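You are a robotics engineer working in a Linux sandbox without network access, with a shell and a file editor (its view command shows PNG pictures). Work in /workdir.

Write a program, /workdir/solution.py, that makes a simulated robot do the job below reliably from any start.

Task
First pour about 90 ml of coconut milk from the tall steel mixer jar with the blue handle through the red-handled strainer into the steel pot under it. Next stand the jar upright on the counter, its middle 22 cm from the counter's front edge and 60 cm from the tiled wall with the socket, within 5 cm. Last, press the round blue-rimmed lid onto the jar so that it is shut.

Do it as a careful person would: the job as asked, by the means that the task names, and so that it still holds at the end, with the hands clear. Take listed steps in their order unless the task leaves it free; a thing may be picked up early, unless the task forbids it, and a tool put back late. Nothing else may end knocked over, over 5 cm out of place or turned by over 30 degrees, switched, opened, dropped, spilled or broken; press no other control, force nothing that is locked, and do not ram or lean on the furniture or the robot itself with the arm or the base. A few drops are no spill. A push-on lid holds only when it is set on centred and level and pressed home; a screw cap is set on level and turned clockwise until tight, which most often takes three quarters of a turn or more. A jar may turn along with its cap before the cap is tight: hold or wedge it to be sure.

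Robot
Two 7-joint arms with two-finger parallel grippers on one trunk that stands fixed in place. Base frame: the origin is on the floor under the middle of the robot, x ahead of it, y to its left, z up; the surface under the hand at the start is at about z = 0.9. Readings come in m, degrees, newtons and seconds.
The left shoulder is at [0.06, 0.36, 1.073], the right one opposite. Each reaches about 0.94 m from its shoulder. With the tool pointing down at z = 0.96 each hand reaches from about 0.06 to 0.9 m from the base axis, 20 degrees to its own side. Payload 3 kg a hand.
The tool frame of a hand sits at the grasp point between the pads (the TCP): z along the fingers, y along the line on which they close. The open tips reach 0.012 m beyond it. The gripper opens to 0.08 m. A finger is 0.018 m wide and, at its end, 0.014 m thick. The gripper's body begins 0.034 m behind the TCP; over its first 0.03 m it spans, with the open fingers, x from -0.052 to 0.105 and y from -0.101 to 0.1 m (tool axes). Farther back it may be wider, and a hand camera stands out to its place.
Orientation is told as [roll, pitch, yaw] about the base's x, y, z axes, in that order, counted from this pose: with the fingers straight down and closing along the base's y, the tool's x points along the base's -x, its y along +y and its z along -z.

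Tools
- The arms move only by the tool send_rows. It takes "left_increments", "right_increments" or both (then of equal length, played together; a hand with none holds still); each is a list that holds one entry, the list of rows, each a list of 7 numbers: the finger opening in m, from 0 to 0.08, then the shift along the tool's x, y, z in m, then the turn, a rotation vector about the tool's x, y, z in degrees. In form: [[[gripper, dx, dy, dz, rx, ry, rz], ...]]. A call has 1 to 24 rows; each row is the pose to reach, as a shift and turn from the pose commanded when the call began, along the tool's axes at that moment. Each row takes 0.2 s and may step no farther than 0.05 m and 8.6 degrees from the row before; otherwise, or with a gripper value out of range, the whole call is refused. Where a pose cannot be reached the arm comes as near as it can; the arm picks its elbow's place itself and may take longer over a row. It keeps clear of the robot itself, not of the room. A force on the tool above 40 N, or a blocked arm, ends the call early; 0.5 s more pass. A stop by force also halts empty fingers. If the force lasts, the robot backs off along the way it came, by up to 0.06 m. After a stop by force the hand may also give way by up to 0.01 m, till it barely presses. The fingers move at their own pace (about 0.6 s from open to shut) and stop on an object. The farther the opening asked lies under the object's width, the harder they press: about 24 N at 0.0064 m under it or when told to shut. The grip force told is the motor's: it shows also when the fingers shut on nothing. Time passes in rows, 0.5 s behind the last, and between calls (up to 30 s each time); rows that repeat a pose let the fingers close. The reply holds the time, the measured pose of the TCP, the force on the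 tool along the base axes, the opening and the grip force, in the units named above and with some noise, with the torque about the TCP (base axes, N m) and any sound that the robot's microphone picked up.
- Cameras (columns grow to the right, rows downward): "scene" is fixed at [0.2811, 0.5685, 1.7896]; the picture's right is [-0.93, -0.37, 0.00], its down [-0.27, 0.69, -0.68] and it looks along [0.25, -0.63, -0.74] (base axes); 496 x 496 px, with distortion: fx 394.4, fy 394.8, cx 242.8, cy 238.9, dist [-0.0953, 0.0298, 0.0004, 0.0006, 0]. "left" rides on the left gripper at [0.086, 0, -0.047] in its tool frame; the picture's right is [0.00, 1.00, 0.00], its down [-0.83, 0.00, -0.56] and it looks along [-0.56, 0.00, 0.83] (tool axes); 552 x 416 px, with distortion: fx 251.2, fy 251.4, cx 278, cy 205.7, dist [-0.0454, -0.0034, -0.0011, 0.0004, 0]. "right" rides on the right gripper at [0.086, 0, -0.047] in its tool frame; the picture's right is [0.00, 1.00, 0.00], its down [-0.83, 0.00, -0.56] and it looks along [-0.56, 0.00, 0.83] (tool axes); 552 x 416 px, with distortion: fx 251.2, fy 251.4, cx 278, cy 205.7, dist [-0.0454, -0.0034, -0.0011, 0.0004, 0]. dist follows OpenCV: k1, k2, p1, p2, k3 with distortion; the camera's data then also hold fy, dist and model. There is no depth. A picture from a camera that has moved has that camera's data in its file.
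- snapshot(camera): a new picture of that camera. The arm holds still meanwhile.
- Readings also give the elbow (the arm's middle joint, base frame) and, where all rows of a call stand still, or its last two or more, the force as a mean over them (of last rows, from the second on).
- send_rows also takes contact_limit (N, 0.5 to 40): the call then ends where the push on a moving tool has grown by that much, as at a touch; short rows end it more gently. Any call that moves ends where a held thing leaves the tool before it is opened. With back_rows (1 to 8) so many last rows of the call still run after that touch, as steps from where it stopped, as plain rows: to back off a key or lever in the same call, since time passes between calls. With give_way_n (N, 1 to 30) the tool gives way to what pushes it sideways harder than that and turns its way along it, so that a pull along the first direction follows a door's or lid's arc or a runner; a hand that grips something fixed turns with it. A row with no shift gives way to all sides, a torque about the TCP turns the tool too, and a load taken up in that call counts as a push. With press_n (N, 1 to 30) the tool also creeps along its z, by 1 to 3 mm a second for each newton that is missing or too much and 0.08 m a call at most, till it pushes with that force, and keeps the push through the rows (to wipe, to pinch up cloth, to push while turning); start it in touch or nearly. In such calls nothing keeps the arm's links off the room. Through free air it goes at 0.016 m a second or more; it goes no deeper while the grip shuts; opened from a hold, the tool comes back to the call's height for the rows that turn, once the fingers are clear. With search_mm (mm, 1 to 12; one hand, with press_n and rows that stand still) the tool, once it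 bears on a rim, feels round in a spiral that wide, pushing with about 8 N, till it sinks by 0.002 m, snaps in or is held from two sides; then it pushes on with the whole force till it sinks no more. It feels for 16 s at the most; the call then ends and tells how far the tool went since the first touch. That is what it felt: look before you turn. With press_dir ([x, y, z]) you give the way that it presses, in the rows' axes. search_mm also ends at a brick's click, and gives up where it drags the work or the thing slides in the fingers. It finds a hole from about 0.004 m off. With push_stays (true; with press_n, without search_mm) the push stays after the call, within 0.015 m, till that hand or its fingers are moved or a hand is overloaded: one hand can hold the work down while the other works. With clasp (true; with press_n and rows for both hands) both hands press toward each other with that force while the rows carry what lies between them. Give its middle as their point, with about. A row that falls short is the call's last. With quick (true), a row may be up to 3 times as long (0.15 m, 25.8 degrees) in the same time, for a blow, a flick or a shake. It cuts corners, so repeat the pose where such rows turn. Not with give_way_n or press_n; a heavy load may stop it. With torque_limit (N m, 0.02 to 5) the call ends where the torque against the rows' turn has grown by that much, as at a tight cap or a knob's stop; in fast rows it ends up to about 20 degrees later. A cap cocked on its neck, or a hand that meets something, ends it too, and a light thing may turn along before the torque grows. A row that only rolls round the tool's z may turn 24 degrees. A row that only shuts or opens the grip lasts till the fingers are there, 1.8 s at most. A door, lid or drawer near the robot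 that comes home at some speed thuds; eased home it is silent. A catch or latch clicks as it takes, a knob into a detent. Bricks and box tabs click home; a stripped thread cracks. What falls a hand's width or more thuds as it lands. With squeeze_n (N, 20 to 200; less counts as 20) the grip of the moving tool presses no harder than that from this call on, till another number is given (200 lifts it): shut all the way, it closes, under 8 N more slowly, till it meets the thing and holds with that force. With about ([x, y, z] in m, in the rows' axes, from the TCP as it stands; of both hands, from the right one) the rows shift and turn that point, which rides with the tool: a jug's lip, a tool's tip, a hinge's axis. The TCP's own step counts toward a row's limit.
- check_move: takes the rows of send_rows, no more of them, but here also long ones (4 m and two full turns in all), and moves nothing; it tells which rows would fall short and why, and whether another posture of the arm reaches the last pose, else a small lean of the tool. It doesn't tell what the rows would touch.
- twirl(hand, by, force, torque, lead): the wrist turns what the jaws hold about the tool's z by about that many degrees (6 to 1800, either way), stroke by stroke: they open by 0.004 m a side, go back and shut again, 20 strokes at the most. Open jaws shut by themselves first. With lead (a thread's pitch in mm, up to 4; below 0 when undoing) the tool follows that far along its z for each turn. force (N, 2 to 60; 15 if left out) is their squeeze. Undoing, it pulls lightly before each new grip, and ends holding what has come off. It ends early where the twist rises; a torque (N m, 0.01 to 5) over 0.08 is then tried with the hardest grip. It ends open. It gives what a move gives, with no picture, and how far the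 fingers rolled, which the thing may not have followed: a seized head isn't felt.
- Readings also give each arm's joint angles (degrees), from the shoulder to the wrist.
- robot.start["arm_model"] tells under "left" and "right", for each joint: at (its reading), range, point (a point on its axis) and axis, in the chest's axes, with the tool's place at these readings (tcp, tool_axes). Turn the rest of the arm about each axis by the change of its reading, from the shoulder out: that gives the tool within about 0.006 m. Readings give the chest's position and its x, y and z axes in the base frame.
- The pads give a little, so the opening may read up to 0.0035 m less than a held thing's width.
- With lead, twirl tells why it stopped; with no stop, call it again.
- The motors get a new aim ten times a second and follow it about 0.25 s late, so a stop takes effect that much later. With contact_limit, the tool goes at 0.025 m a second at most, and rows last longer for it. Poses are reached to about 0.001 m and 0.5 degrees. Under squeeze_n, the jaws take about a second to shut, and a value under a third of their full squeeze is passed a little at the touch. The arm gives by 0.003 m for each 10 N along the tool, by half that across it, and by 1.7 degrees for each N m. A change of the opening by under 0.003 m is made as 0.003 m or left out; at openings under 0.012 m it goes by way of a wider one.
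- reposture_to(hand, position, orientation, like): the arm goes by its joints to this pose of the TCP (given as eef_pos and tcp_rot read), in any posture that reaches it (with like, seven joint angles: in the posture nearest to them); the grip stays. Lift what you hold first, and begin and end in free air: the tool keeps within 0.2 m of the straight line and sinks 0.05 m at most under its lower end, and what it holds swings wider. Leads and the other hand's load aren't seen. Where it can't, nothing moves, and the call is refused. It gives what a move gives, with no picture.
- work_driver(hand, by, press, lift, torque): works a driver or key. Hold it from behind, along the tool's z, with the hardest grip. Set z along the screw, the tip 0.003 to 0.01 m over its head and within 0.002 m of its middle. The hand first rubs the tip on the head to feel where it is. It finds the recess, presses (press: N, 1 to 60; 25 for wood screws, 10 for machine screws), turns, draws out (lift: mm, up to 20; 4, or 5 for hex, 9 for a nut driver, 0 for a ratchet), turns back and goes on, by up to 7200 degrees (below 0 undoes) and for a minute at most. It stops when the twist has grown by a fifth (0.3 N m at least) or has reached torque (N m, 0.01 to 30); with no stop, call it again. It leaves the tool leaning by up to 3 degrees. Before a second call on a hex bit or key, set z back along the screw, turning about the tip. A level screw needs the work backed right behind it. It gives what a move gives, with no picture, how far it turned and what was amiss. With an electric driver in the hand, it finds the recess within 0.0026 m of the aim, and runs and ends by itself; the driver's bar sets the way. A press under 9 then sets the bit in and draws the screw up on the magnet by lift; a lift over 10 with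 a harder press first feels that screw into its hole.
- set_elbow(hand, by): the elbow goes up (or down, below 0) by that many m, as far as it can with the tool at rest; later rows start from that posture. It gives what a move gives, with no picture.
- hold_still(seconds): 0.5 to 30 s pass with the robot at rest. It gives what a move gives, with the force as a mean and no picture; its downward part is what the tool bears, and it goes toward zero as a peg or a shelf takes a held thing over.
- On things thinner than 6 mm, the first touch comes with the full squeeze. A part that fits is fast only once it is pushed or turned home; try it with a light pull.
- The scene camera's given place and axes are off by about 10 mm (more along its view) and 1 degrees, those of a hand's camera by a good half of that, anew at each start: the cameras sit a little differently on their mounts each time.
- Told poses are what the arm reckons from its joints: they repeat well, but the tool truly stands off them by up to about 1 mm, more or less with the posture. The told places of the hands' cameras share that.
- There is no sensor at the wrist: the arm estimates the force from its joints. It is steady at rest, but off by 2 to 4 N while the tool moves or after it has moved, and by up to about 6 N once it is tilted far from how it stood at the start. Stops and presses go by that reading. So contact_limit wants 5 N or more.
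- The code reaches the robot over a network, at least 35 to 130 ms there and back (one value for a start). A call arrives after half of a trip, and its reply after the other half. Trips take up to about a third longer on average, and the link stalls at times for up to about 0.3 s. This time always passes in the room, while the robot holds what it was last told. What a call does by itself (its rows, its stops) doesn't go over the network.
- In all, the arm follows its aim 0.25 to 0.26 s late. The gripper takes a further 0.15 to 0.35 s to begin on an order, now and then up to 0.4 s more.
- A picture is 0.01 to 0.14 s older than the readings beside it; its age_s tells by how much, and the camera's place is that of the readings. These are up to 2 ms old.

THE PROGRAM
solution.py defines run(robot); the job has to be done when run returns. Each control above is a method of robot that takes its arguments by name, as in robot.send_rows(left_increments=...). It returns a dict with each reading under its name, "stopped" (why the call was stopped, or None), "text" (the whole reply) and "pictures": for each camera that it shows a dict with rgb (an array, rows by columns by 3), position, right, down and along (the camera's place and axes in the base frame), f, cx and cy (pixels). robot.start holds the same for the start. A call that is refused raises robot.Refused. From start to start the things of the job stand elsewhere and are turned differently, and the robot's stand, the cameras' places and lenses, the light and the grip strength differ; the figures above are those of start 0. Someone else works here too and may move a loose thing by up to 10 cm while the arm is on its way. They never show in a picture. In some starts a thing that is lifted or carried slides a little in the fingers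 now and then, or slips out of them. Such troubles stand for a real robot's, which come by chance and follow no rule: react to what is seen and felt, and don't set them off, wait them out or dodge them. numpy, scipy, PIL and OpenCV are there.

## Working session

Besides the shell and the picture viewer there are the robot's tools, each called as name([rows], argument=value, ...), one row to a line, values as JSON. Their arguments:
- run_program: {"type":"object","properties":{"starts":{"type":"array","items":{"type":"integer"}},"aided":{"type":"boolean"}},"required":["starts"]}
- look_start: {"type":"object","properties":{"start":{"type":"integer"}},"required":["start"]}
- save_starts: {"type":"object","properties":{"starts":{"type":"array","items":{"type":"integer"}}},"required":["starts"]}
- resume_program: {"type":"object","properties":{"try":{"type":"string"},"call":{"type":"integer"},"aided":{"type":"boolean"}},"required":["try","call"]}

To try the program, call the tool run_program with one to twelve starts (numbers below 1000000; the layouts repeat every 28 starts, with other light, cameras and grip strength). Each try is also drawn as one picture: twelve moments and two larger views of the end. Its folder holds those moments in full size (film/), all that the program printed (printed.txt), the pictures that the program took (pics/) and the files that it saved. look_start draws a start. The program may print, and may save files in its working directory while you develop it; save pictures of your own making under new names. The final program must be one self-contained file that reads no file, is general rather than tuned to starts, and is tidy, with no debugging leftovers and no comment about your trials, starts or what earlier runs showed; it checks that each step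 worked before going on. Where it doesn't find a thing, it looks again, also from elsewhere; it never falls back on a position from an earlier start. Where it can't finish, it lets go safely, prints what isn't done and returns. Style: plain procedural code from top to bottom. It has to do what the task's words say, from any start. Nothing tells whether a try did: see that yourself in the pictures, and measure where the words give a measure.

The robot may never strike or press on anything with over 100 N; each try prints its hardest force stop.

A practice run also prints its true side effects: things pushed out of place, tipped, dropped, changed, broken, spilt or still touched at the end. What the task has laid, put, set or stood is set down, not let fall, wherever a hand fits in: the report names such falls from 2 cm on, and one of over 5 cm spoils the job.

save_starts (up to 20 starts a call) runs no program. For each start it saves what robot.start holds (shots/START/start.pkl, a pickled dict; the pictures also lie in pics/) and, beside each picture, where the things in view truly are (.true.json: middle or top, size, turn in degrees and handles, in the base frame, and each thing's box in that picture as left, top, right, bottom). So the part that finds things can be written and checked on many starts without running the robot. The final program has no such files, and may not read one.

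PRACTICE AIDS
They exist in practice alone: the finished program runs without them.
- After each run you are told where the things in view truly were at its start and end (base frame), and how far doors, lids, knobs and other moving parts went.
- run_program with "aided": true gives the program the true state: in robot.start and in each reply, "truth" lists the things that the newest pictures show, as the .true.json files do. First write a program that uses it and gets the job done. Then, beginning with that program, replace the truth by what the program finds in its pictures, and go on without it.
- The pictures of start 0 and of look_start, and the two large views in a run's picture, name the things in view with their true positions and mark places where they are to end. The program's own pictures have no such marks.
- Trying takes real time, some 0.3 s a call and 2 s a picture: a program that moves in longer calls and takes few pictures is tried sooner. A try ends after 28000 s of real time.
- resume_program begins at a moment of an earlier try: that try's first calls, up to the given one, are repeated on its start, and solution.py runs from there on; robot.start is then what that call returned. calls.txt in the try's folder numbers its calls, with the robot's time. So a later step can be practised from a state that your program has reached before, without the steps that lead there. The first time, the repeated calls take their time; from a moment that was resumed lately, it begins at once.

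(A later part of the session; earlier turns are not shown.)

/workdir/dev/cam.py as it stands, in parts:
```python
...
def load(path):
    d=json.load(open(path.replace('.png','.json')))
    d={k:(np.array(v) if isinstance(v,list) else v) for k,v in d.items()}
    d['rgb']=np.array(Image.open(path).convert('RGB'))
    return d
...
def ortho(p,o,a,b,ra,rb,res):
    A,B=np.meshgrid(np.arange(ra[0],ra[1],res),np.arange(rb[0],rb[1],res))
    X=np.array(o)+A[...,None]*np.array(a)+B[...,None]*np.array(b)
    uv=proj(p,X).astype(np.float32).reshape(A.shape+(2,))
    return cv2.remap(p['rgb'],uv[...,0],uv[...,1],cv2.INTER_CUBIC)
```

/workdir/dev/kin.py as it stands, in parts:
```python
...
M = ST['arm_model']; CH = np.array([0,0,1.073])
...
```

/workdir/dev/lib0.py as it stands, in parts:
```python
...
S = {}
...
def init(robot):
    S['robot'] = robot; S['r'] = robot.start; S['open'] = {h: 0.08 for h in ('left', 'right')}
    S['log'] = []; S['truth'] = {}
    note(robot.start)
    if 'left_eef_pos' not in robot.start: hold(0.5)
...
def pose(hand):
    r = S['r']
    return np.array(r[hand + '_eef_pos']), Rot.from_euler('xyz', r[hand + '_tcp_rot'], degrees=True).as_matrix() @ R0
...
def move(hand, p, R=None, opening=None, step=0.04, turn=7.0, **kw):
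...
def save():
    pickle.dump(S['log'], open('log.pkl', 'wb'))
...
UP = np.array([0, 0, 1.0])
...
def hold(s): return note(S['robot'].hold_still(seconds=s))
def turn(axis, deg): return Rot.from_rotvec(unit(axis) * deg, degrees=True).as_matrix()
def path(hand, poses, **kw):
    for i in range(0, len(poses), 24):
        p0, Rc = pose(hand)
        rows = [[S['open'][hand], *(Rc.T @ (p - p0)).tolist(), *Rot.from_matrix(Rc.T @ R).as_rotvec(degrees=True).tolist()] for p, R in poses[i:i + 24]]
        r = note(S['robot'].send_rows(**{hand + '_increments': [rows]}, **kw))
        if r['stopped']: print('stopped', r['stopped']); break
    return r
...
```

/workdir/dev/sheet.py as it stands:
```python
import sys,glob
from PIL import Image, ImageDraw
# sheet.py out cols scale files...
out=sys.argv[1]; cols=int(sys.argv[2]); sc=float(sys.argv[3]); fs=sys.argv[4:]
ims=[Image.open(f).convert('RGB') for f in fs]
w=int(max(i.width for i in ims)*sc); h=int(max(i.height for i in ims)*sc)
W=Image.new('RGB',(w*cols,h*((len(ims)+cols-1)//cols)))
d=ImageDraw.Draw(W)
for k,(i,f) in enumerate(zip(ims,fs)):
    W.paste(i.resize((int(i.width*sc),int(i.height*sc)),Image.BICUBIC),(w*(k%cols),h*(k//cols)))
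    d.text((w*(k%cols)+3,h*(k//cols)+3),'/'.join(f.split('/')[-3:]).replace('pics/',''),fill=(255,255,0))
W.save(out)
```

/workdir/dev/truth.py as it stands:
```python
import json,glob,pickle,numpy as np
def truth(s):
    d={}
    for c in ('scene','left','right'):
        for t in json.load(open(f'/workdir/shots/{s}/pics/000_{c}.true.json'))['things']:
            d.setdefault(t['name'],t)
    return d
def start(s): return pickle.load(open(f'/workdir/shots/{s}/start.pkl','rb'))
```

resume_program(try="011_start6", call=82, aided=true)

```text
start 6: the program ran to its end; ended at 168 s after 43 calls; force stops 0; side effects: none; picture: runs/013_start6/film.png
truly, at the start (base frame, m): mixer jar middle [0.411, 0.009, 1.008], turned -90.0 degrees; steel pot middle [0.813, 0.211, 0.95], turned -90.0 degrees; black granite counter top [0.7, 0.15, 0.9], turned -90.0 degrees; chilli paste bowl middle [0.535, 0.347, 0.918], turned -90.0 degrees; mixer jar lid middle [0.36, 0.25, 0.925], turned -90.0 degrees; square bowl middle [0.641, 0.367, 0.932], turned -79.0 degrees; steel tumbler middle [0.644, -0.237, 0.953], turned -90.0 degrees; square plate middle [0.596, 0.406, 0.908], turned -85.0 degrees; mixer speed dial middle [0.824, -0.106, 0.989], turned to -0.0 degrees (shut 0.0, open 105.0); strainer middle [0.747, 0.156, 0.976], turned -139.0 degrees
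truly, at the end (base frame, m): mixer jar middle [0.412, 0.008, 1.008], turned -90.0 degrees; steel pot middle [0.813, 0.211, 0.95], turned -90.0 degrees; black granite counter top [0.7, 0.15, 0.9], turned -90.0 degrees; mixer jar lid middle [0.412, 0.033, 1.132], turned -90.0 degrees; steel tumbler middle [0.644, -0.237, 0.953], turned -90.0 degrees; peeled garlic clove middle [0.51, -0.378, 0.908]; garlic bowl middle [0.52, -0.38, 0.912], turned -90.0 degrees; peeled garlic clove middle [0.53, -0.381, 0.908]; mixer speed dial middle [0.824, -0.106, 0.989], turned to -0.0 degrees (shut 0.0, open 105.0); mixer cord middle [0.797, -0.273, 0.918]
truly, parts that move: mixer speed dial turns from 0 (shut) to 105 (open) degrees: -0 at the start, -0 to -0 on the way, -0 at the end; top right counter unit drawer slides from 0 (shut) to 475 (open) mm: 0 at the start, 0 to 0 on the way, 0 at the end; mixer reset button slides from 0 (shut) to 3 (open) mm: -0 at the start, -0 to -0 on the way, -0 at the end; mixer coupler turns from 0 (shut) to 360 (open) degrees: -0 at the start, -0 to -0 on the way, -0 at the end; socket switch turns from -8 (shut) to 8 (open) degrees: 8 at the start, 8 to 8 on the way, 8 at the end; left counter cupboard door turns from 0 (shut) to 108 (open) degrees: 0 at the start, 0 to 0 on the way, 0 at the end
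d by as much as was asked; the commanded pose now lies on the row's line, as far along as the tool got
touch t 155.7 ('eef_pos', [0.4118, 0.0331, 1.1506]) ('tcp_rot', [0.2, 0.0, 0.2]) ('contact_force', [-0.1, 0.1, 1.8]) ('wrist_torque', [0.27, -0.08, 0.01]) ('opening', 0.0346) ('finger_force', 22.7) ('joint angles', [10.1, -16.6, 29.5, 122.4, 8.3, 72.5, 36.3])
{'name': 'mixer jar lid', 'centre': [0.411, 0.033, 1.133], 'size': [0.156, 0.156, 0.05], 'yaw': -90.0, 'tilt': 0, 'foot_top_z': [1.108, 1.159]}
press 12 t 158.3 ('eef_pos', [0.412, 0.0328, 1.1502]) ('tcp_rot', [0.3, -0.2, 0.3]) ('contact_force', [-1.3, 0.5, 10.2]) ('wrist_torque', [0.33, -0.04, 0.05]) ('opening', 0.0346) ('finger_force', 23.2) ('joint angles', [10.1, -16.5, 29.6, 122.4, 8.1, 72.4, 36.5])
[0.1821, -0.4728, 1.3541]
left joints allow a turn about the tool's z of: [250.0, -120.0]
chest position: [-0.0002, -0.0, 1.0729]
chest axes: [[1.0, 0.0, 0.0001], [0.0, 1.0, 0.0], [-0.0001, 0.0, 1.0]]
{'name': 'mixer jar lid', 'centre': [0.411, 0.032, 1.133], 'size': [0.156, 0.156, 0.05], 'yaw': -90.0, 'tilt': 0, 'foot_top_z': [1.108, 1.158]}
EXTRA {'heard': 'snap'}
press 20 t 160.9 ('eef_pos', [0.412, 0.0329, 1.149]) ('tcp_rot', [0.0, -0.4, 0.3]) ('contact_force', [-1.5, 4.1, 20.1]) ('wrist_torque', [0.1, 0.02, 0.07]) ('opening', 0.0346) ('finger_force', 22.6) ('joint angles', [10.2, -16.7, 29.5, 122.8, 8.3, 71.7, 36.3])
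541]
left joints allow a turn about the tool's z of: [250.0, -120.0]
chest position: [-0.0004, 0.0001, 1.0729]
chest axes: [[1.0, 0.0, 0.0003], [0.0, 1.0, -0.0001], [-0.0003, 0.0001, 1.0]]
heard: snap
{'name': 'mixer jar lid', 'centre': [0.412, 0.033, 1.132], 'size': [0.156, 0.156, 0.05], 'yaw': -90.0, 'tilt': 0, 'foot_top_z': [1.107, 1.157]}
press 28 t 163.6 ('eef_pos', [0.412, 0.0329, 1.1488]) ('tcp_rot', [-0.3, -0.6, 0.3]) ('contact_force', [-0.7, 2.1, 27.4]) ('wrist_torque', [-0.03, 0.02, 0.09]) ('opening', 0.0346) ('finger_force', 23.0) ('joint angles', [10.2, -16.9, 29.4, 123.1, 8.5, 71.3, 36.2])
[0.1821, -0.4728, 1.3541]
left joints allow a turn about the tool's z of: [250.0, -120.0]
chest position: [-0.0004, -0.0, 1.0729]
chest axes: [[1.0, 0.0, 0.0003], [0.0, 1.0, 0.0], [-0.0003, 0.0, 1.0]]
{'name': 'mixer jar lid', 'centre': [0.411, 0.033, 1.132], 'size': [0.156, 0.156, 0.05], 'yaw': -90.0, 'tilt': 0, 'foot_top_z': [1.107, 1.157]}
{'name': 'mixer jar lid', 'centre': [0.412, 0.033, 1.132], 'size': [0.156, 0.156, 0.05], 'yaw': -90.0, 'tilt': 0, 'foot_top_z': [1.107, 1.157]}
```

```bash
cd /workdir; head -12 runs/013_start6/printed.txt | cut -c1-330; ls runs/013_start6/pics | grep png | tr '\n' ' '; python3 dev/sheet.py dev/z0.png 4 0.8 $(ls runs/013_start6/pics/*.png | tail -18 | head -16)
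```

```text
{'name': 'mixer jar lid', 'centre': [0.36, 0.25, 0.925], 'size': [0.156, 0.156, 0.05], 'yaw': -90.0, 'tilt': 0, 'foot_top_z': [0.9, 0.95]}
at t 138.1 ('eef_pos', [0.3606, 0.2497, 0.9423]) ('tcp_rot', [0.3, 0.0, 0.2]) ('contact_force', [-0.1, -1.0, 0.5]) ('wrist_torque', [0.24, 0.15, 0.14]) ('opening', 0.08) ('finger_force', 0.2) ('joint angles', [8.1, -29.1, 14.5, 168.2, 10.3, 40.7, 13.2])
gripped t 140.5 ('eef_pos', [0.3606, 0.2496, 0.9424]) ('tcp_rot', [0.4, -0.1, 0.2]) ('contact_force', [0.1, -1.3, 0.7]) ('wrist_torque', [0.31, 0.18, 0.13]) ('opening', 0.0346) ('finger_force', 23.2) ('joint angles', [8.1, -29.1, 14.6, 168.2, 10.3, 40.7, 13.3])
{'name': 'mixer jar lid', 'centre': [0.36, 0.25, 1.203], 'size': [0.156, 0.156, 0.05], 'yaw': -90.0, 'tilt': 0, 'foot_top_z': [1.177, 1.229]}
lifted t 144.0 ('eef_pos', [0.3607, 0.2501, 1.2203]) ('tcp_rot', [0.2, 0.1, 0.2]) ('contact_force', [-0.2, -0.8, -1.3]) ('wrist_torque', [0.07, 0.18, -0.19]) ('opening', 0.0346) ('finger_force', 23.3) ('joint angles', [7.1, -43.5, 8.8, 135.1, 5.9, 88.2, 13.5])
EXTRA {'stopped in row 9 (left hand)': "the force on the tool changed by as much as was asked; the commanded pose now lies on the row's line, as far along as the tool got"}
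stopped stopped in row 9 (left hand): the force on the tool changed by as much as was asked; the commanded pose now lies on the row's line, as far along as the tool got
touch t 155.7 ('eef_pos', [0.4118, 0.0331, 1.1506]) ('tcp_rot', [0.2, 0.0, 0.2]) ('contact_force', [-0.1, 0.1, 1.8]) ('wrist_torque', [0.27, -0.08, 0.01]) ('opening', 0.0346) ('finger_force', 22.7) ('joint angles', [10.1, -16.6, 29.5, 122.4, 8.3, 72.5, 36.3])
{'name': 'mixer jar lid', 'centre': [0.411, 0.033, 1.133], 'size': [0.156, 0.156, 0.05], 'yaw': -90.0, 'tilt': 0, 'foot_top_z': [1.108, 1.159]}
press 12 t 158.3 ('eef_pos', [0.412, 0.0328, 1.1502]) ('tcp_rot', [0.3, -0.2, 0.3]) ('contact_force', [-1.3, 0.5, 10.2]) ('wrist_torque', [0.33, -0.04, 0.05]) ('opening', 0.0346) ('finger_force', 23.2) ('joint angles', [10.1, -16.5, 29.6, 122.4, 8.1, 72.4, 36.5])
[0.1821, -0.4728, 1.3541]
left joints allow a turn about the tool's z of: [250.0, -120.0]
101_left.png 102_scene.png 104_left.png 106_left.png 108_left.png 110_left.png 114_left.png 116_left.png 118_left.png 121_left.png 124_left.png 128_right.png 130_left.png 131_right.png 133_left.png 134_right.png 136_left.png 137_right.png 140_right.png 142_right.png 144_right.png 148_left.png 149_right.png 
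```

View /workdir/dev/z0.png

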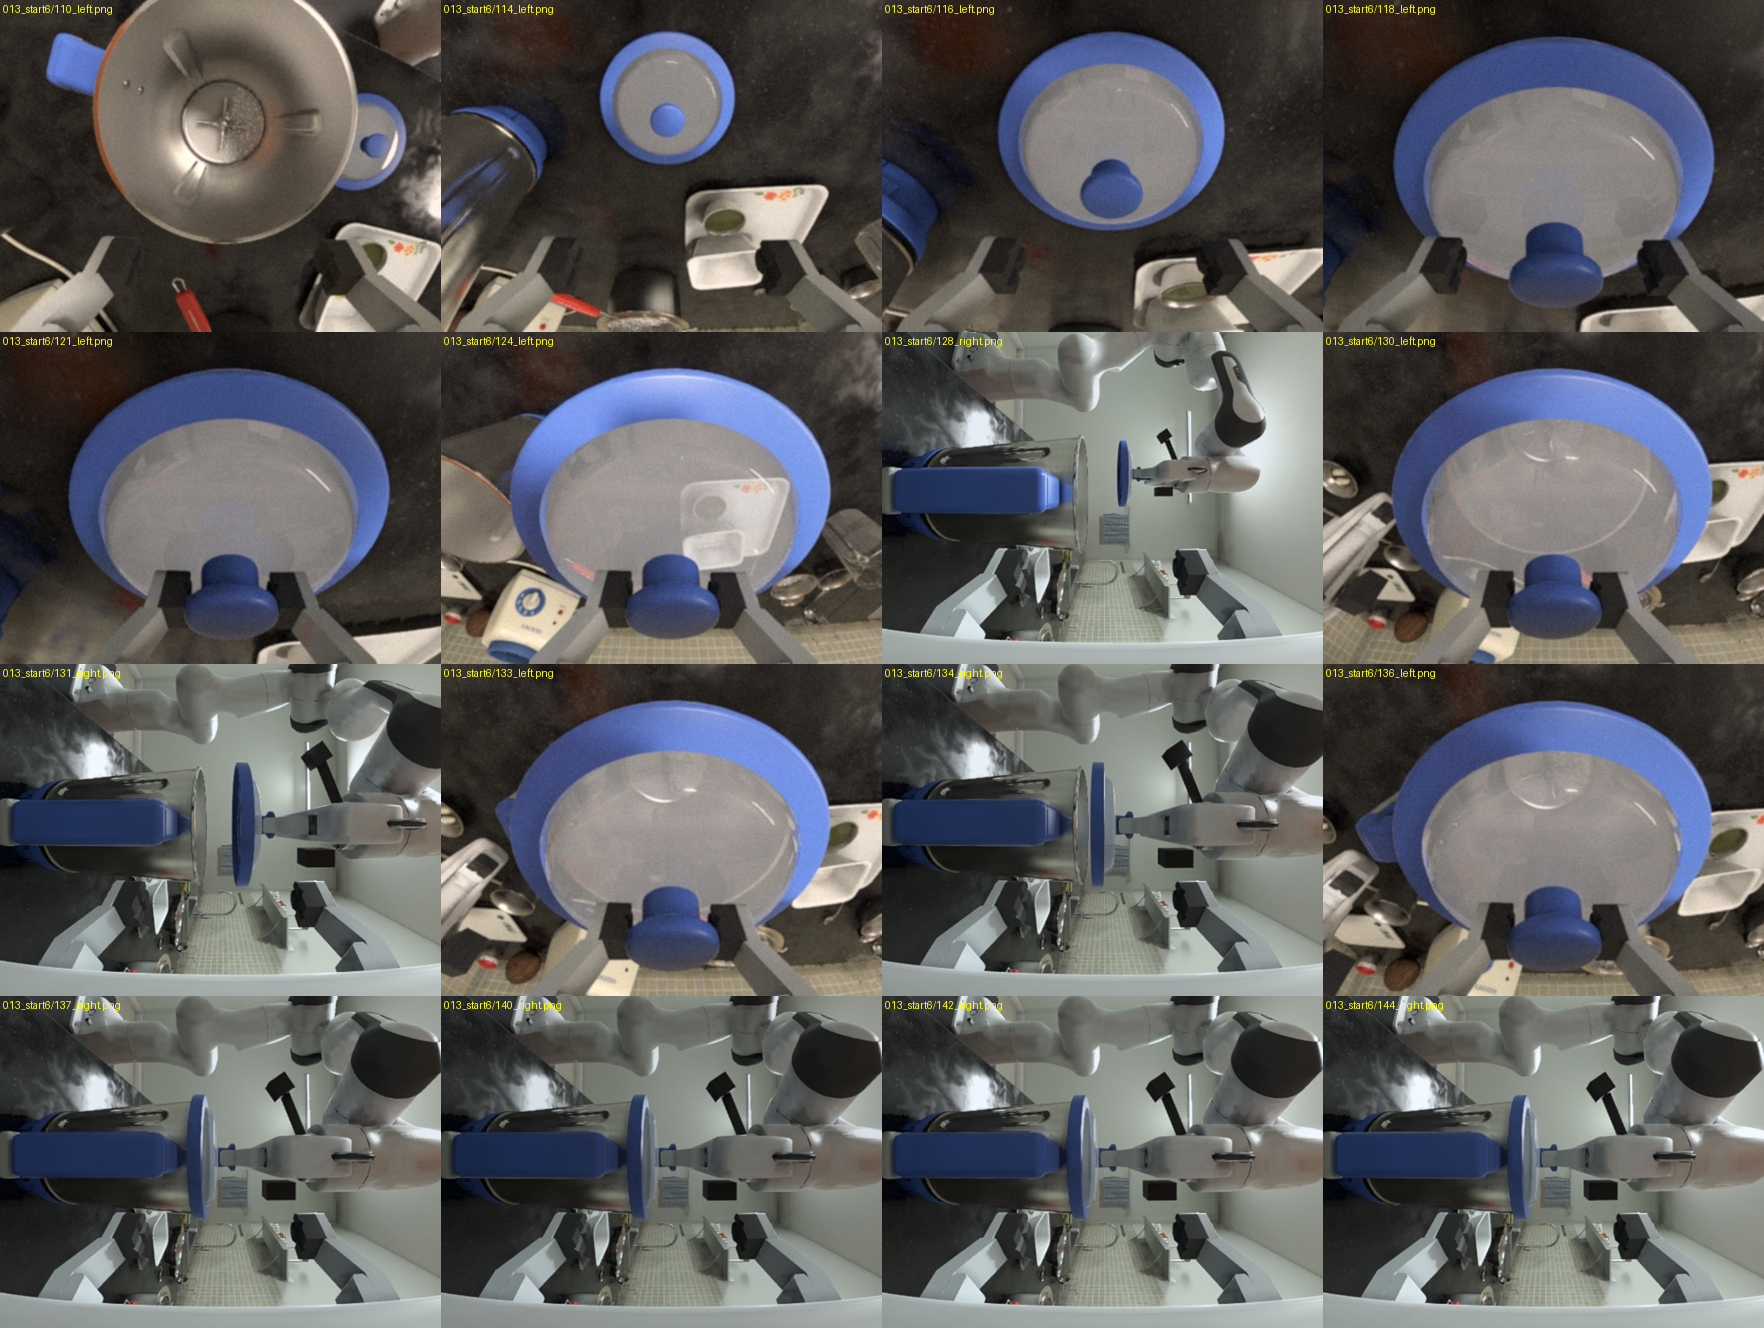

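```bash
cd /workdir/dev; head -20 ../runs/011_start6/calls.txt; python3 -c "
import kin; print(kin.M['left']['range'])"; cat > e10.py <<'E'
def run(robot):
    init(robot); S['open']['left'] = 0.0
    p, R = pose('left')
    def w(tag, s=6):
        r = hold(s); print(tag, r['left_mean force'], r['left_contact_force'], r['left_wrist_torque'])
    for k in range(3): w('rest')
    for k in range(4):
        move('left', p + 0.03 * UP, R, step=0.01); move('left', p, R, step=0.01); w('down')
    for k in range(4):
        move('left', p - 0.03 * UP, R, step=0.01); move('left', p, R, step=0.01); w('up')
    for k in range(3): w('rest', 20)
E
cat lib0.py e10.py > ../solution.py
```

```text
1 1.6 s send_rows
2 3.9 s send_rows
3 6.8 s send_rows
4 6.8 s snapshot
5 11.0 s send_rows
6 14.1 s send_rows
7 18.7 s send_rows
8 18.7 s snapshot
9 20.7 s send_rows
10 22.4 s send_rows
11 24.2 s send_rows
12 24.2 s snapshot
13 28.8 s send_rows
14 28.9 s snapshot
15 33.4 s send_rows
16 33.5 s snapshot
17 37.7 s send_rows
18 40.0 s send_rows
19 42.5 s send_rows
20 42.6 s snapshot
[[-164.0, 164.0], [-99.0, 99.0], [-164.0, 164.0], [6.0, 174.0], [-164.0, 164.0], [-33.0, 179.0], [-209.0, 119.0]]
```

resume_program(try="011_start6", call=12, aided=true)

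```text
start 6: the program ran to its end; ended at 179 s after 30 calls; force stops 0; side effects: jar is still touched; picture: runs/014_start6/film.png
truly, at the start (base frame, m): mixer jar middle [0.411, 0.009, 1.008], turned -90.0 degrees; steel pot middle [0.813, 0.211, 0.95], turned -90.0 degrees; black granite counter top [0.7, 0.15, 0.9], turned -90.0 degrees; chilli paste bowl middle [0.535, 0.347, 0.918], turned -90.0 degrees; mixer jar lid middle [0.36, 0.25, 0.925], turned -90.0 degrees; square bowl middle [0.641, 0.367, 0.932], turned -79.0 degrees; steel tumbler middle [0.644, -0.237, 0.953], turned -90.0 degrees; square plate middle [0.596, 0.406, 0.908], turned -85.0 degrees; mixer speed dial middle [0.824, -0.106, 0.989], turned to -0.0 degrees (shut 0.0, open 105.0); strainer middle [0.747, 0.156, 0.976], turned -139.0 degrees
truly, at the end (base frame, m): mixer jar middle [0.412, 0.002, 1.128], turned -91.0 degrees; steel pot middle [0.813, 0.211, 0.95], turned -90.0 degrees; black granite counter top [0.7, 0.15, 0.9], turned -90.0 degrees; socket switch middle [0.482, -0.63, 1.109], turned to 8.0 degrees (shut -8.0, open 8.0); mixer plug middle [0.56, -0.623, 1.11], turned 180.0 degrees; peeled garlic clove middle [0.51, -0.378, 0.908]; garlic bowl middle [0.52, -0.38, 0.912], turned -90.0 degrees; peeled garlic clove middle [0.53, -0.381, 0.908]; steel tumbler middle [0.644, -0.237, 0.953], turned -90.0 degrees; mixer jar lid middle [0.36, 0.25, 0.925], turned -90.0 degrees
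truly, parts that move: mixer speed dial turns from 0 (shut) to 105 (open) degrees: -0 at the start, -0 to -0 on the way, -0 at the end; top right counter unit drawer slides from 0 (shut) to 475 (open) mm: 0 at the start, 0 to 0 on the way, 0 at the end; socket switch turns from -8 (shut) to 8 (open) degrees: 8 at the start, 8 to 8 on the way, 8 at the end
rest [-0.17, -0.89, -8.82] [-0.2, -0.9, -8.8] [-0.27, 0.15, 0.07]
rest [-0.18, -0.87, -8.82] [-0.2, -0.8, -8.8] [-0.28, 0.14, 0.07]
rest [-0.19, -0.84, -8.82] [-0.2, -0.9, -8.8] [-0.27, 0.16, 0.07]
down [-0.24, -0.77, -6.78] [-0.2, -0.8, -6.7] [-0.42, 0.2, 0.06]
down [1.19, 0.38, -7.98] [1.2, 0.4, -7.9] [-0.52, 0.26, 0.05]
down [0.52, -0.58, -7.78] [0.5, -0.5, -7.8] [-0.37, 0.3, 0.03]
down [-0.59, -1.51, -7.7] [-0.6, -1.6, -7.7] [-0.32, 0.15, 0.08]
up [-1.34, -0.57, -8.36] [-1.4, -0.6, -8.3] [-0.34, 0.05, -0.02]
up [0.75, -0.66, -7.82] [0.8, -0.6, -7.8] [-0.34, 0.21, 0.01]
up [-0.59, -0.16, -7.32] [-0.6, -0.1, -7.3] [-0.39, 0.02, -0.09]
up [-1.02, 0.24, -7.56] [-1.0, 0.3, -7.5] [-0.48, 0.02, -0.23]
rest [-1.0, 0.22, -7.61] [-1.0, 0.2, -7.6] [-0.47, 0.01, -0.23]
rest [-1.0, 0.19, -7.58] [-1.0, 0.2, -7.6] [-0.46, 0.02, -0.23]
rest [-1.02, 0.2, -7.57] [-1.1, 0.3, -7.6] [-0.48, 0.01, -0.24]
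```

```bash
cd /workdir/dev; cat > e11.py <<'E'
def run(robot):
    init(robot); S['open']['left'] = 0.0
    p, R = pose('left')
    phi = -10; ax = turn(UP, phi) @ [0, -1, 0]
    lip = np.array([0.813, 0.211, 1.07])
    def at(a): Q = turn(ax, a); return lip + Q @ (p - lip), Q @ R
    def poll(tag, n):
        r = S['r']; out = [(r['t'], r['left_contact_force'][2], r['left_wrist_torque'][1])]
        for k in range(n):
            r = hold(0.5); out.append((r['t'], r['left_mean force'][2], r['left_wrist_torque'][1]))
        out = np.array(out); print(tag, 'tool %.2f' % np.degrees(np.arccos(-pose('left')[1][2, 2])), 't0', out[0, 0], 'dt', np.round(np.diff(out[:, 0]).mean(), 2), np.round(100 * (out[:, 1] - out[0, 1])).astype(int).tolist(), np.round(100 * (out[:, 2] - out[0, 2])).astype(int).tolist())
    path('left', [at(a) for a in (2, 4, 6)]); poll('6', 8)
    for a in (8, 10, 12, 14, 16, 18, 20, 22):
        path('left', [at(a)]); poll(str(a), 16)
E
cat lib0.py e11.py > ../solution.py
```

```text
(no output)
```

resume_program(try="011_start6", call=17, aided=true)

```text
start 6: the program ran to its end; ended at 189 s after 145 calls; force stops 0; side effects: jar tipped; jar is still touched; picture: runs/015_start6/film.png
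truly, at the start (base frame, m): mixer jar middle [0.411, 0.009, 1.008], turned -90.0 degrees; steel pot middle [0.813, 0.211, 0.95], turned -90.0 degrees; black granite counter top [0.7, 0.15, 0.9], turned -90.0 degrees; chilli paste bowl middle [0.535, 0.347, 0.918], turned -90.0 degrees; mixer jar lid middle [0.36, 0.25, 0.925], turned -90.0 degrees; square bowl middle [0.641, 0.367, 0.932], turned -79.0 degrees; steel tumbler middle [0.644, -0.237, 0.953], turned -90.0 degrees; square plate middle [0.596, 0.406, 0.908], turned -85.0 degrees; mixer speed dial middle [0.824, -0.106, 0.989], turned to -0.0 degrees (shut 0.0, open 105.0); strainer middle [0.747, 0.156, 0.976], turned -139.0 degrees
truly, at the end (base frame, m): mixer jar middle [0.922, 0.193, 1.163], turned -23.0 degrees; steel pot middle [0.813, 0.211, 0.95], turned -90.0 degrees; black granite counter top [0.7, 0.15, 0.9], turned -90.0 degrees; strainer middle [0.747, 0.156, 0.976], turned -139.0 degrees; socket switch middle [0.482, -0.63, 1.109], turned to 8.0 degrees (shut -8.0, open 8.0); coconut pulp middle [0.811, 0.211, 0.967]; mixer plug middle [0.56, -0.623, 1.11], turned 180.0 degrees; peeled garlic clove middle [0.51, -0.378, 0.908]; garlic bowl middle [0.52, -0.38, 0.912], turned -90.0 degrees; peeled garlic clove middle [0.53, -0.381, 0.908]; mixer reset button middle [0.89, -0.046, 0.986], slid to -0.0 (shut 0.0, open 0.003); top right counter unit drawer middle [0.453, -0.395, 0.779], slid to 0.0 (shut 0.0, open 0.475); mixer speed dial middle [0.824, -0.106, 0.989], turned to -0.0 degrees (shut 0.0, open 105.0); mixer coupler middle [0.928, -0.152, 1.084], turned to -0.0 degrees (shut 0.0, open 360.0); square bowl middle [0.641, 0.367, 0.932], turned -79.0 degrees; steel tumbler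 middle [0.644, -0.237, 0.953], turned -90.0 degrees
truly, parts that move: mixer speed dial turns from 0 (shut) to 105 (open) degrees: -0 at the start, -0 to -0 on the way, -0 at the end; socket switch turns from -8 (shut) to 8 (open) degrees: 8 at the start, 8 to 8 on the way, 8 at the end; mixer reset button slides from 0 (shut) to 3 (open) mm: -0 at the start, -0 to -0 on the way, -0 at the end; mixer coupler turns from 0 (shut) to 360 (open) degrees: -0 at the start, -0 to -0 on the way, -0 at the end; top right counter unit drawer slides from 0 (shut) to 475 (open) mm: 0 at the start, 0 to 0 on the way, 0 at the end
6 tool 70.20 t0 38.8 dt 1.05 [0, -45, -48, -48, -49, -50, -50, -49, -48] [0, -1, -1, 0, -1, 0, 0, 0, -2]
8 tool 72.30 t0 48.0 dt 1.05 [0, 28, 28, 27, 28, 28, 28, 27, 27, 28, 29, 30, 31, 31, 30, 30, 28] [0, 4, 4, 2, 3, 3, 4, 4, 5, 4, 3, 4, 4, 4, 4, 4, 3]
10 tool 74.40 t0 65.5 dt 1.06 [0, 16, 18, 18, 20, 21, 20, 23, 24, 25, 27, 26, 26, 27, 28, 27, 27] [0, 0, 0, 0, 0, -1, -1, -1, -1, -1, -1, 0, 1, -1, 1, 1, 1]
12 tool 76.50 t0 84.0 dt 1.05 [0, -1, 4, 9, 12, 14, 15, 15, 16, 15, 16, 15, 16, 16, 16, 17, 15] [0, 0, 0, 0, -1, 0, 0, -1, -1, -1, 0, -1, 0, 0, 0, 1, -1]
14 tool 78.20 t0 101.6 dt 1.06 [0, 25, 38, 41, 43, 43, 44, 45, 46, 46, 47, 47, 46, 45, 45, 45, 44] [0, 12, 13, 12, 11, 12, 12, 12, 12, 12, 12, 13, 12, 12, 10, 11, 12]
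16 tool 80.10 t0 119.2 dt 1.06 [0, 15, 25, 32, 33, 35, 35, 35, 36, 37, 38, 39, 40, 40, 40, 42, 43] [0, -1, 0, -2, -2, -2, -2, -2, -3, -1, -2, -1, -2, -2, -2, -2, -2]
18 tool 82.20 t0 136.8 dt 1.06 [0, 61, 67, 71, 75, 77, 78, 78, 78, 78, 78, 80, 82, 83, 83, 83, 83] [0, 3, 2, 3, 3, 3, 2, 4, 3, 2, 2, 1, 3, 2, 2, 3, 2]
20 tool 84.40 t0 154.4 dt 1.05 [0, -109, -103, -102, -102, -107, -101, -101, -101, -102, -102, -101, -101, -102, -101, -103, -104] [0, 6, 6, 6, 6, 6, 6, 7, 6, 7, 8, 7, 7, 6, 7, 6, 5]
22 tool 86.50 t0 172.0 dt 1.06 [0, 15, 14, 14, 14, 16, 16, 13, 11, 10, 10, 8, 15, 16, 16, 16, 15] [0, -1, -1, 0, -1, 0, 0, -1, -1, -1, -2, -1, 0, -1, -1, -1, -1]
```

```bash
cd /workdir; python3 dev/sheet.py dev/z0.png 3 1.1 runs/011_start6/pics/0{10,15,18,20,78,90}_left.png runs/011_start6/pics/079_scene.png runs/011_start6/pics/051_right.png runs/011_start6/pics/096_left.png
```

```text
(no output)
```

View /workdir/dev/z0.png

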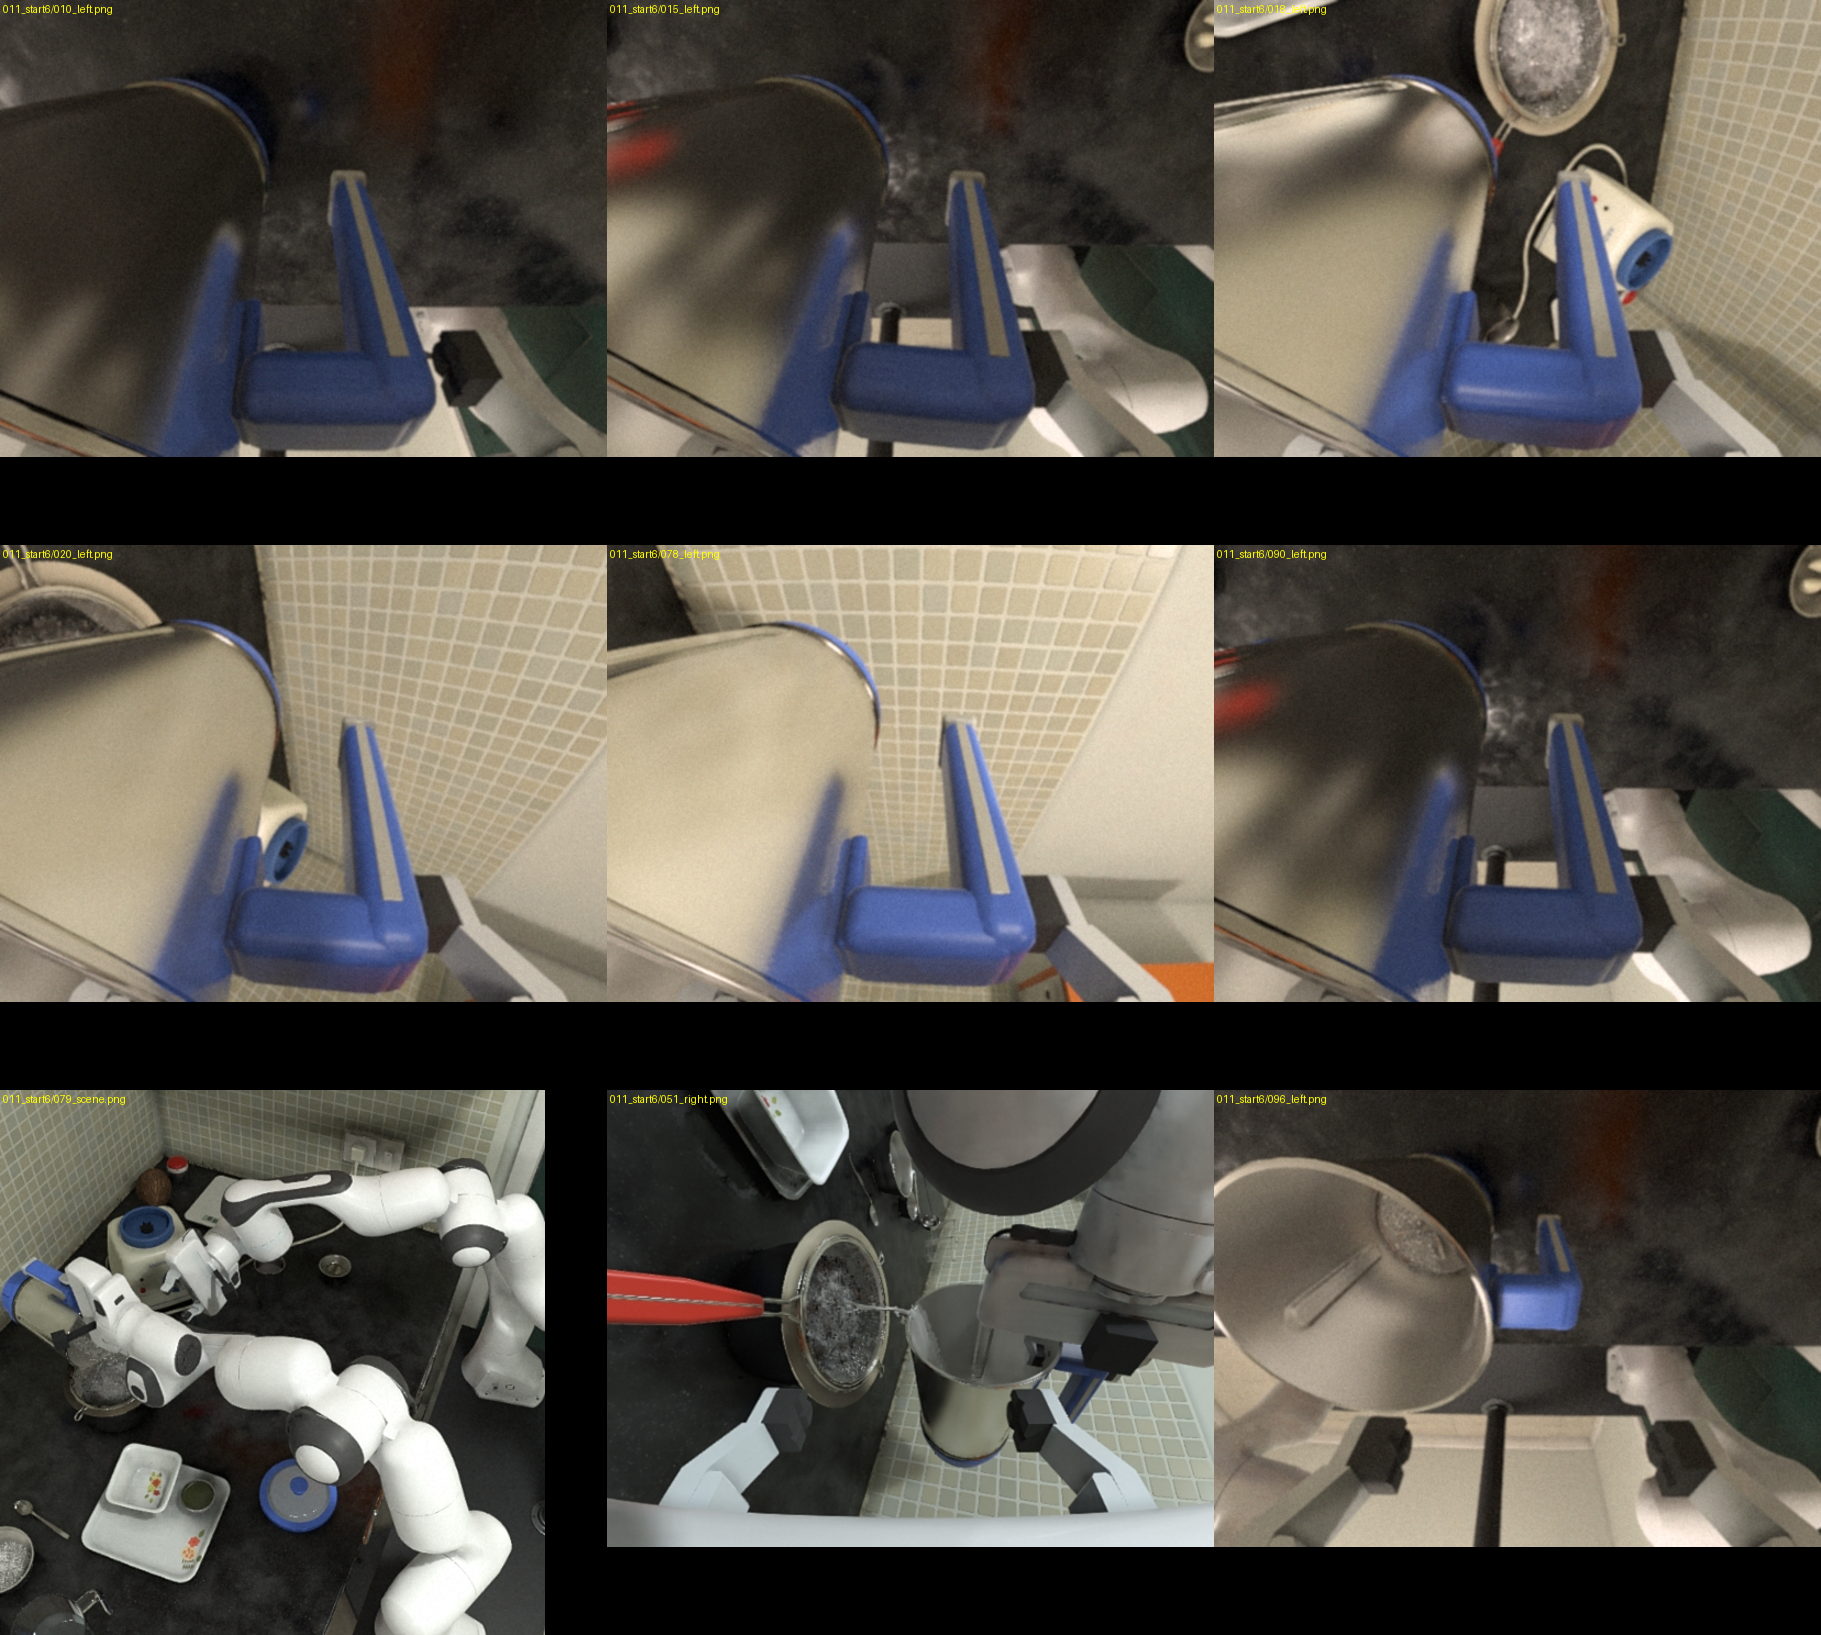

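```bash
cd /workdir/dev; cat > t1.py <<'E'
import pickle,numpy as np,cv2,sys
from cam import *
from PIL import Image
rows=[]
for s in (3,19,14,12):
    L=dict(pickle.load(open(f'../runs/012_start{s}/log.pkl','rb')))
    row=[]
    for t in ('wall0','wall1','over','lid0'):
        p=list(L[t]['pictures'].values())[0]
        p={k:(np.array(v) if isinstance(v,list) else v) for k,v in p.items()}
        ra=(-0.9,0.1) if 'wall' in t else (-0.2,0.8)
        o=ortho(p,[0,0,0.9],[0,1,0],[1,0,0],ra,(0.05,0.7),0.0022)
        row.append(o)
    rows.append(np.hstack(row))
Image.fromarray(np.vstack(rows)).save('z0.png')
E
python3 t1.py; python3 - <<'E'
import sys; sys.path.insert(0,'/workdir/dev')
from truth import *
for s in range(28):
    t=truth(s); j=t['mixer jar']; 
    print(s,[ (n[:9],t[n]['centre'][:2] if 'centre' in t[n] else t[n].get('top')[:2],t[n]['yaw']) for n in ('mixer jar','mixer jar lid','steel pot','strainer') if n in t])
E
```

```text
0 [('mixer jar', [0.411, -0.024], -84.0), ('mixer jar', [0.36, 0.2], -90.0), ('steel pot', [0.813, 0.161], -90.0), ('strainer', [0.747, 0.106], -139.0)]
1 [('mixer jar', [0.42, -0.017], 162.0), ('mixer jar', [0.36, 0.2], -90.0), ('steel pot', [0.813, 0.161], -90.0), ('strainer', [0.747, 0.106], -139.0)]
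2 [('mixer jar', [0.429, -0.006], -109.0), ('mixer jar', [0.36, 0.2], -90.0), ('steel pot', [0.813, 0.161], -90.0), ('strainer', [0.747, 0.106], -139.0)]
3 [('mixer jar', [0.477, -0.005], 165.0), ('mixer jar', [0.41, 0.2], -90.0), ('steel pot', [0.863, 0.161], -90.0)]
4 [('mixer jar', [0.423, -0.017], -158.0), ('mixer jar', [0.36, 0.2], -90.0), ('steel pot', [0.813, 0.161], -90.0), ('strainer', [0.747, 0.106], -139.0)]
5 [('mixer jar', [0.393, 0.017], -171.0), ('mixer jar', [0.36, 0.2], -90.0), ('steel pot', [0.813, 0.161], -90.0), ('strainer', [0.747, 0.106], -139.0)]
6 [('mixer jar', [0.411, 0.009], -90.0), ('mixer jar', [0.36, 0.25], -90.0), ('steel pot', [0.813, 0.211], -90.0), ('strainer', [0.747, 0.156], -139.0)]
7 [('mixer jar', [0.388, 0.01], -160.0), ('mixer jar', [0.36, 0.2], -90.0), ('steel pot', [0.813, 0.161], -90.0), ('strainer', [0.747, 0.106], -139.0)]
8 [('mixer jar', [0.413, 0.06], -17.0), ('steel pot', [0.813, 0.211], -90.0)]
9 [('mixer jar', [0.404, 0.002], -171.0), ('mixer jar', [0.36, 0.2], -90.0), ('steel pot', [0.813, 0.161], -90.0)]
10 [('mixer jar', [0.444, 0.013], -92.0), ('mixer jar', [0.41, 0.25], -90.0), ('steel pot', [0.863, 0.211], -90.0)]
11 [('mixer jar', [0.409, -0.02], -53.0), ('mixer jar', [0.36, 0.2], -90.0), ('steel pot', [0.813, 0.161], -90.0), ('strainer', [0.747, 0.106], -139.0)]
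12 [('mixer jar', [0.417, 0.003], -166.0), ('steel pot', [0.813, 0.161], -90.0), ('strainer', [0.747, 0.106], -139.0)]
13 [('mixer jar', [0.41, -0.022], -109.0), ('mixer jar', [0.36, 0.2], -90.0), ('steel pot', [0.813, 0.161], -90.0), ('strainer', [0.747, 0.106], -139.0)]
14 [('mixer jar', [0.391, -0.028], -73.0), ('mixer jar', [0.36, 0.2], -90.0), ('steel pot', [0.813, 0.161], -90.0), ('strainer', [0.747, 0.106], -139.0)]
15 [('mixer jar', [0.428, -0.021], 172.0), ('mixer jar', [0.36, 0.2], -90.0), ('steel pot', [0.813, 0.161], -90.0), ('strainer', [0.747, 0.106], -139.0)]
16 [('mixer jar', [0.416, 0.011], -72.0), ('mixer jar', [0.36, 0.25], -90.0), ('steel pot', [0.813, 0.211], -90.0), ('strainer', [0.747, 0.156], -139.0)]
17 [('mixer jar', [0.425, -0.023], -115.0), ('mixer jar', [0.36, 0.2], -90.0), ('steel pot', [0.813, 0.161], -90.0)]
18 [('mixer jar', [0.455, 0.045], -96.0), ('mixer jar', [0.36, 0.25], -90.0), ('steel pot', [0.813, 0.211], -90.0), ('strainer', [0.747, 0.156], -139.0)]
19 [('mixer jar', [0.429, -0.1], 0.0), ('mixer jar', [0.36, 0.1], -90.0), ('steel pot', [0.813, 0.061], -90.0)]
20 [('mixer jar', [0.452, 0.036], 30.0), ('mixer jar', [0.41, 0.25], -90.0), ('steel pot', [0.863, 0.211], -90.0)]
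21 [('mixer jar', [0.407, 0.07], 12.0), ('mixer jar', [0.36, 0.25], -90.0), ('steel pot', [0.813, 0.211], -90.0)]
22 [('mixer jar', [0.472, 0.046], 32.0), ('mixer jar', [0.41, 0.25], -90.0), ('steel pot', [0.863, 0.211], -90.0)]
23 [('mixer jar', [0.39, 0.007], -74.0), ('mixer jar', [0.36, 0.25], -90.0), ('steel pot', [0.813, 0.211], -90.0), ('strainer', [0.747, 0.156], -139.0)]
24 [('mixer jar', [0.409, -0.016], -97.0), ('steel pot', [0.813, 0.161], -90.0), ('strainer', [0.747, 0.106], -139.0)]
25 [('mixer jar', [0.419, -0.02], -87.0), ('mixer jar', [0.36, 0.2], -90.0), ('steel pot', [0.813, 0.161], -90.0)]
26 [('mixer jar', [0.419, -0.025], -6.0), ('mixer jar', [0.36, 0.2], -90.0), ('steel pot', [0.813, 0.161], -90.0), ('strainer', [0.747, 0.106], -139.0)]
27 [('mixer jar', [0.397, -0.049], -62.0), ('mixer jar', [0.36, 0.2], -90.0), ('steel pot', [0.813, 0.161], -90.0), ('strainer', [0.747, 0.106], -139.0)]
```

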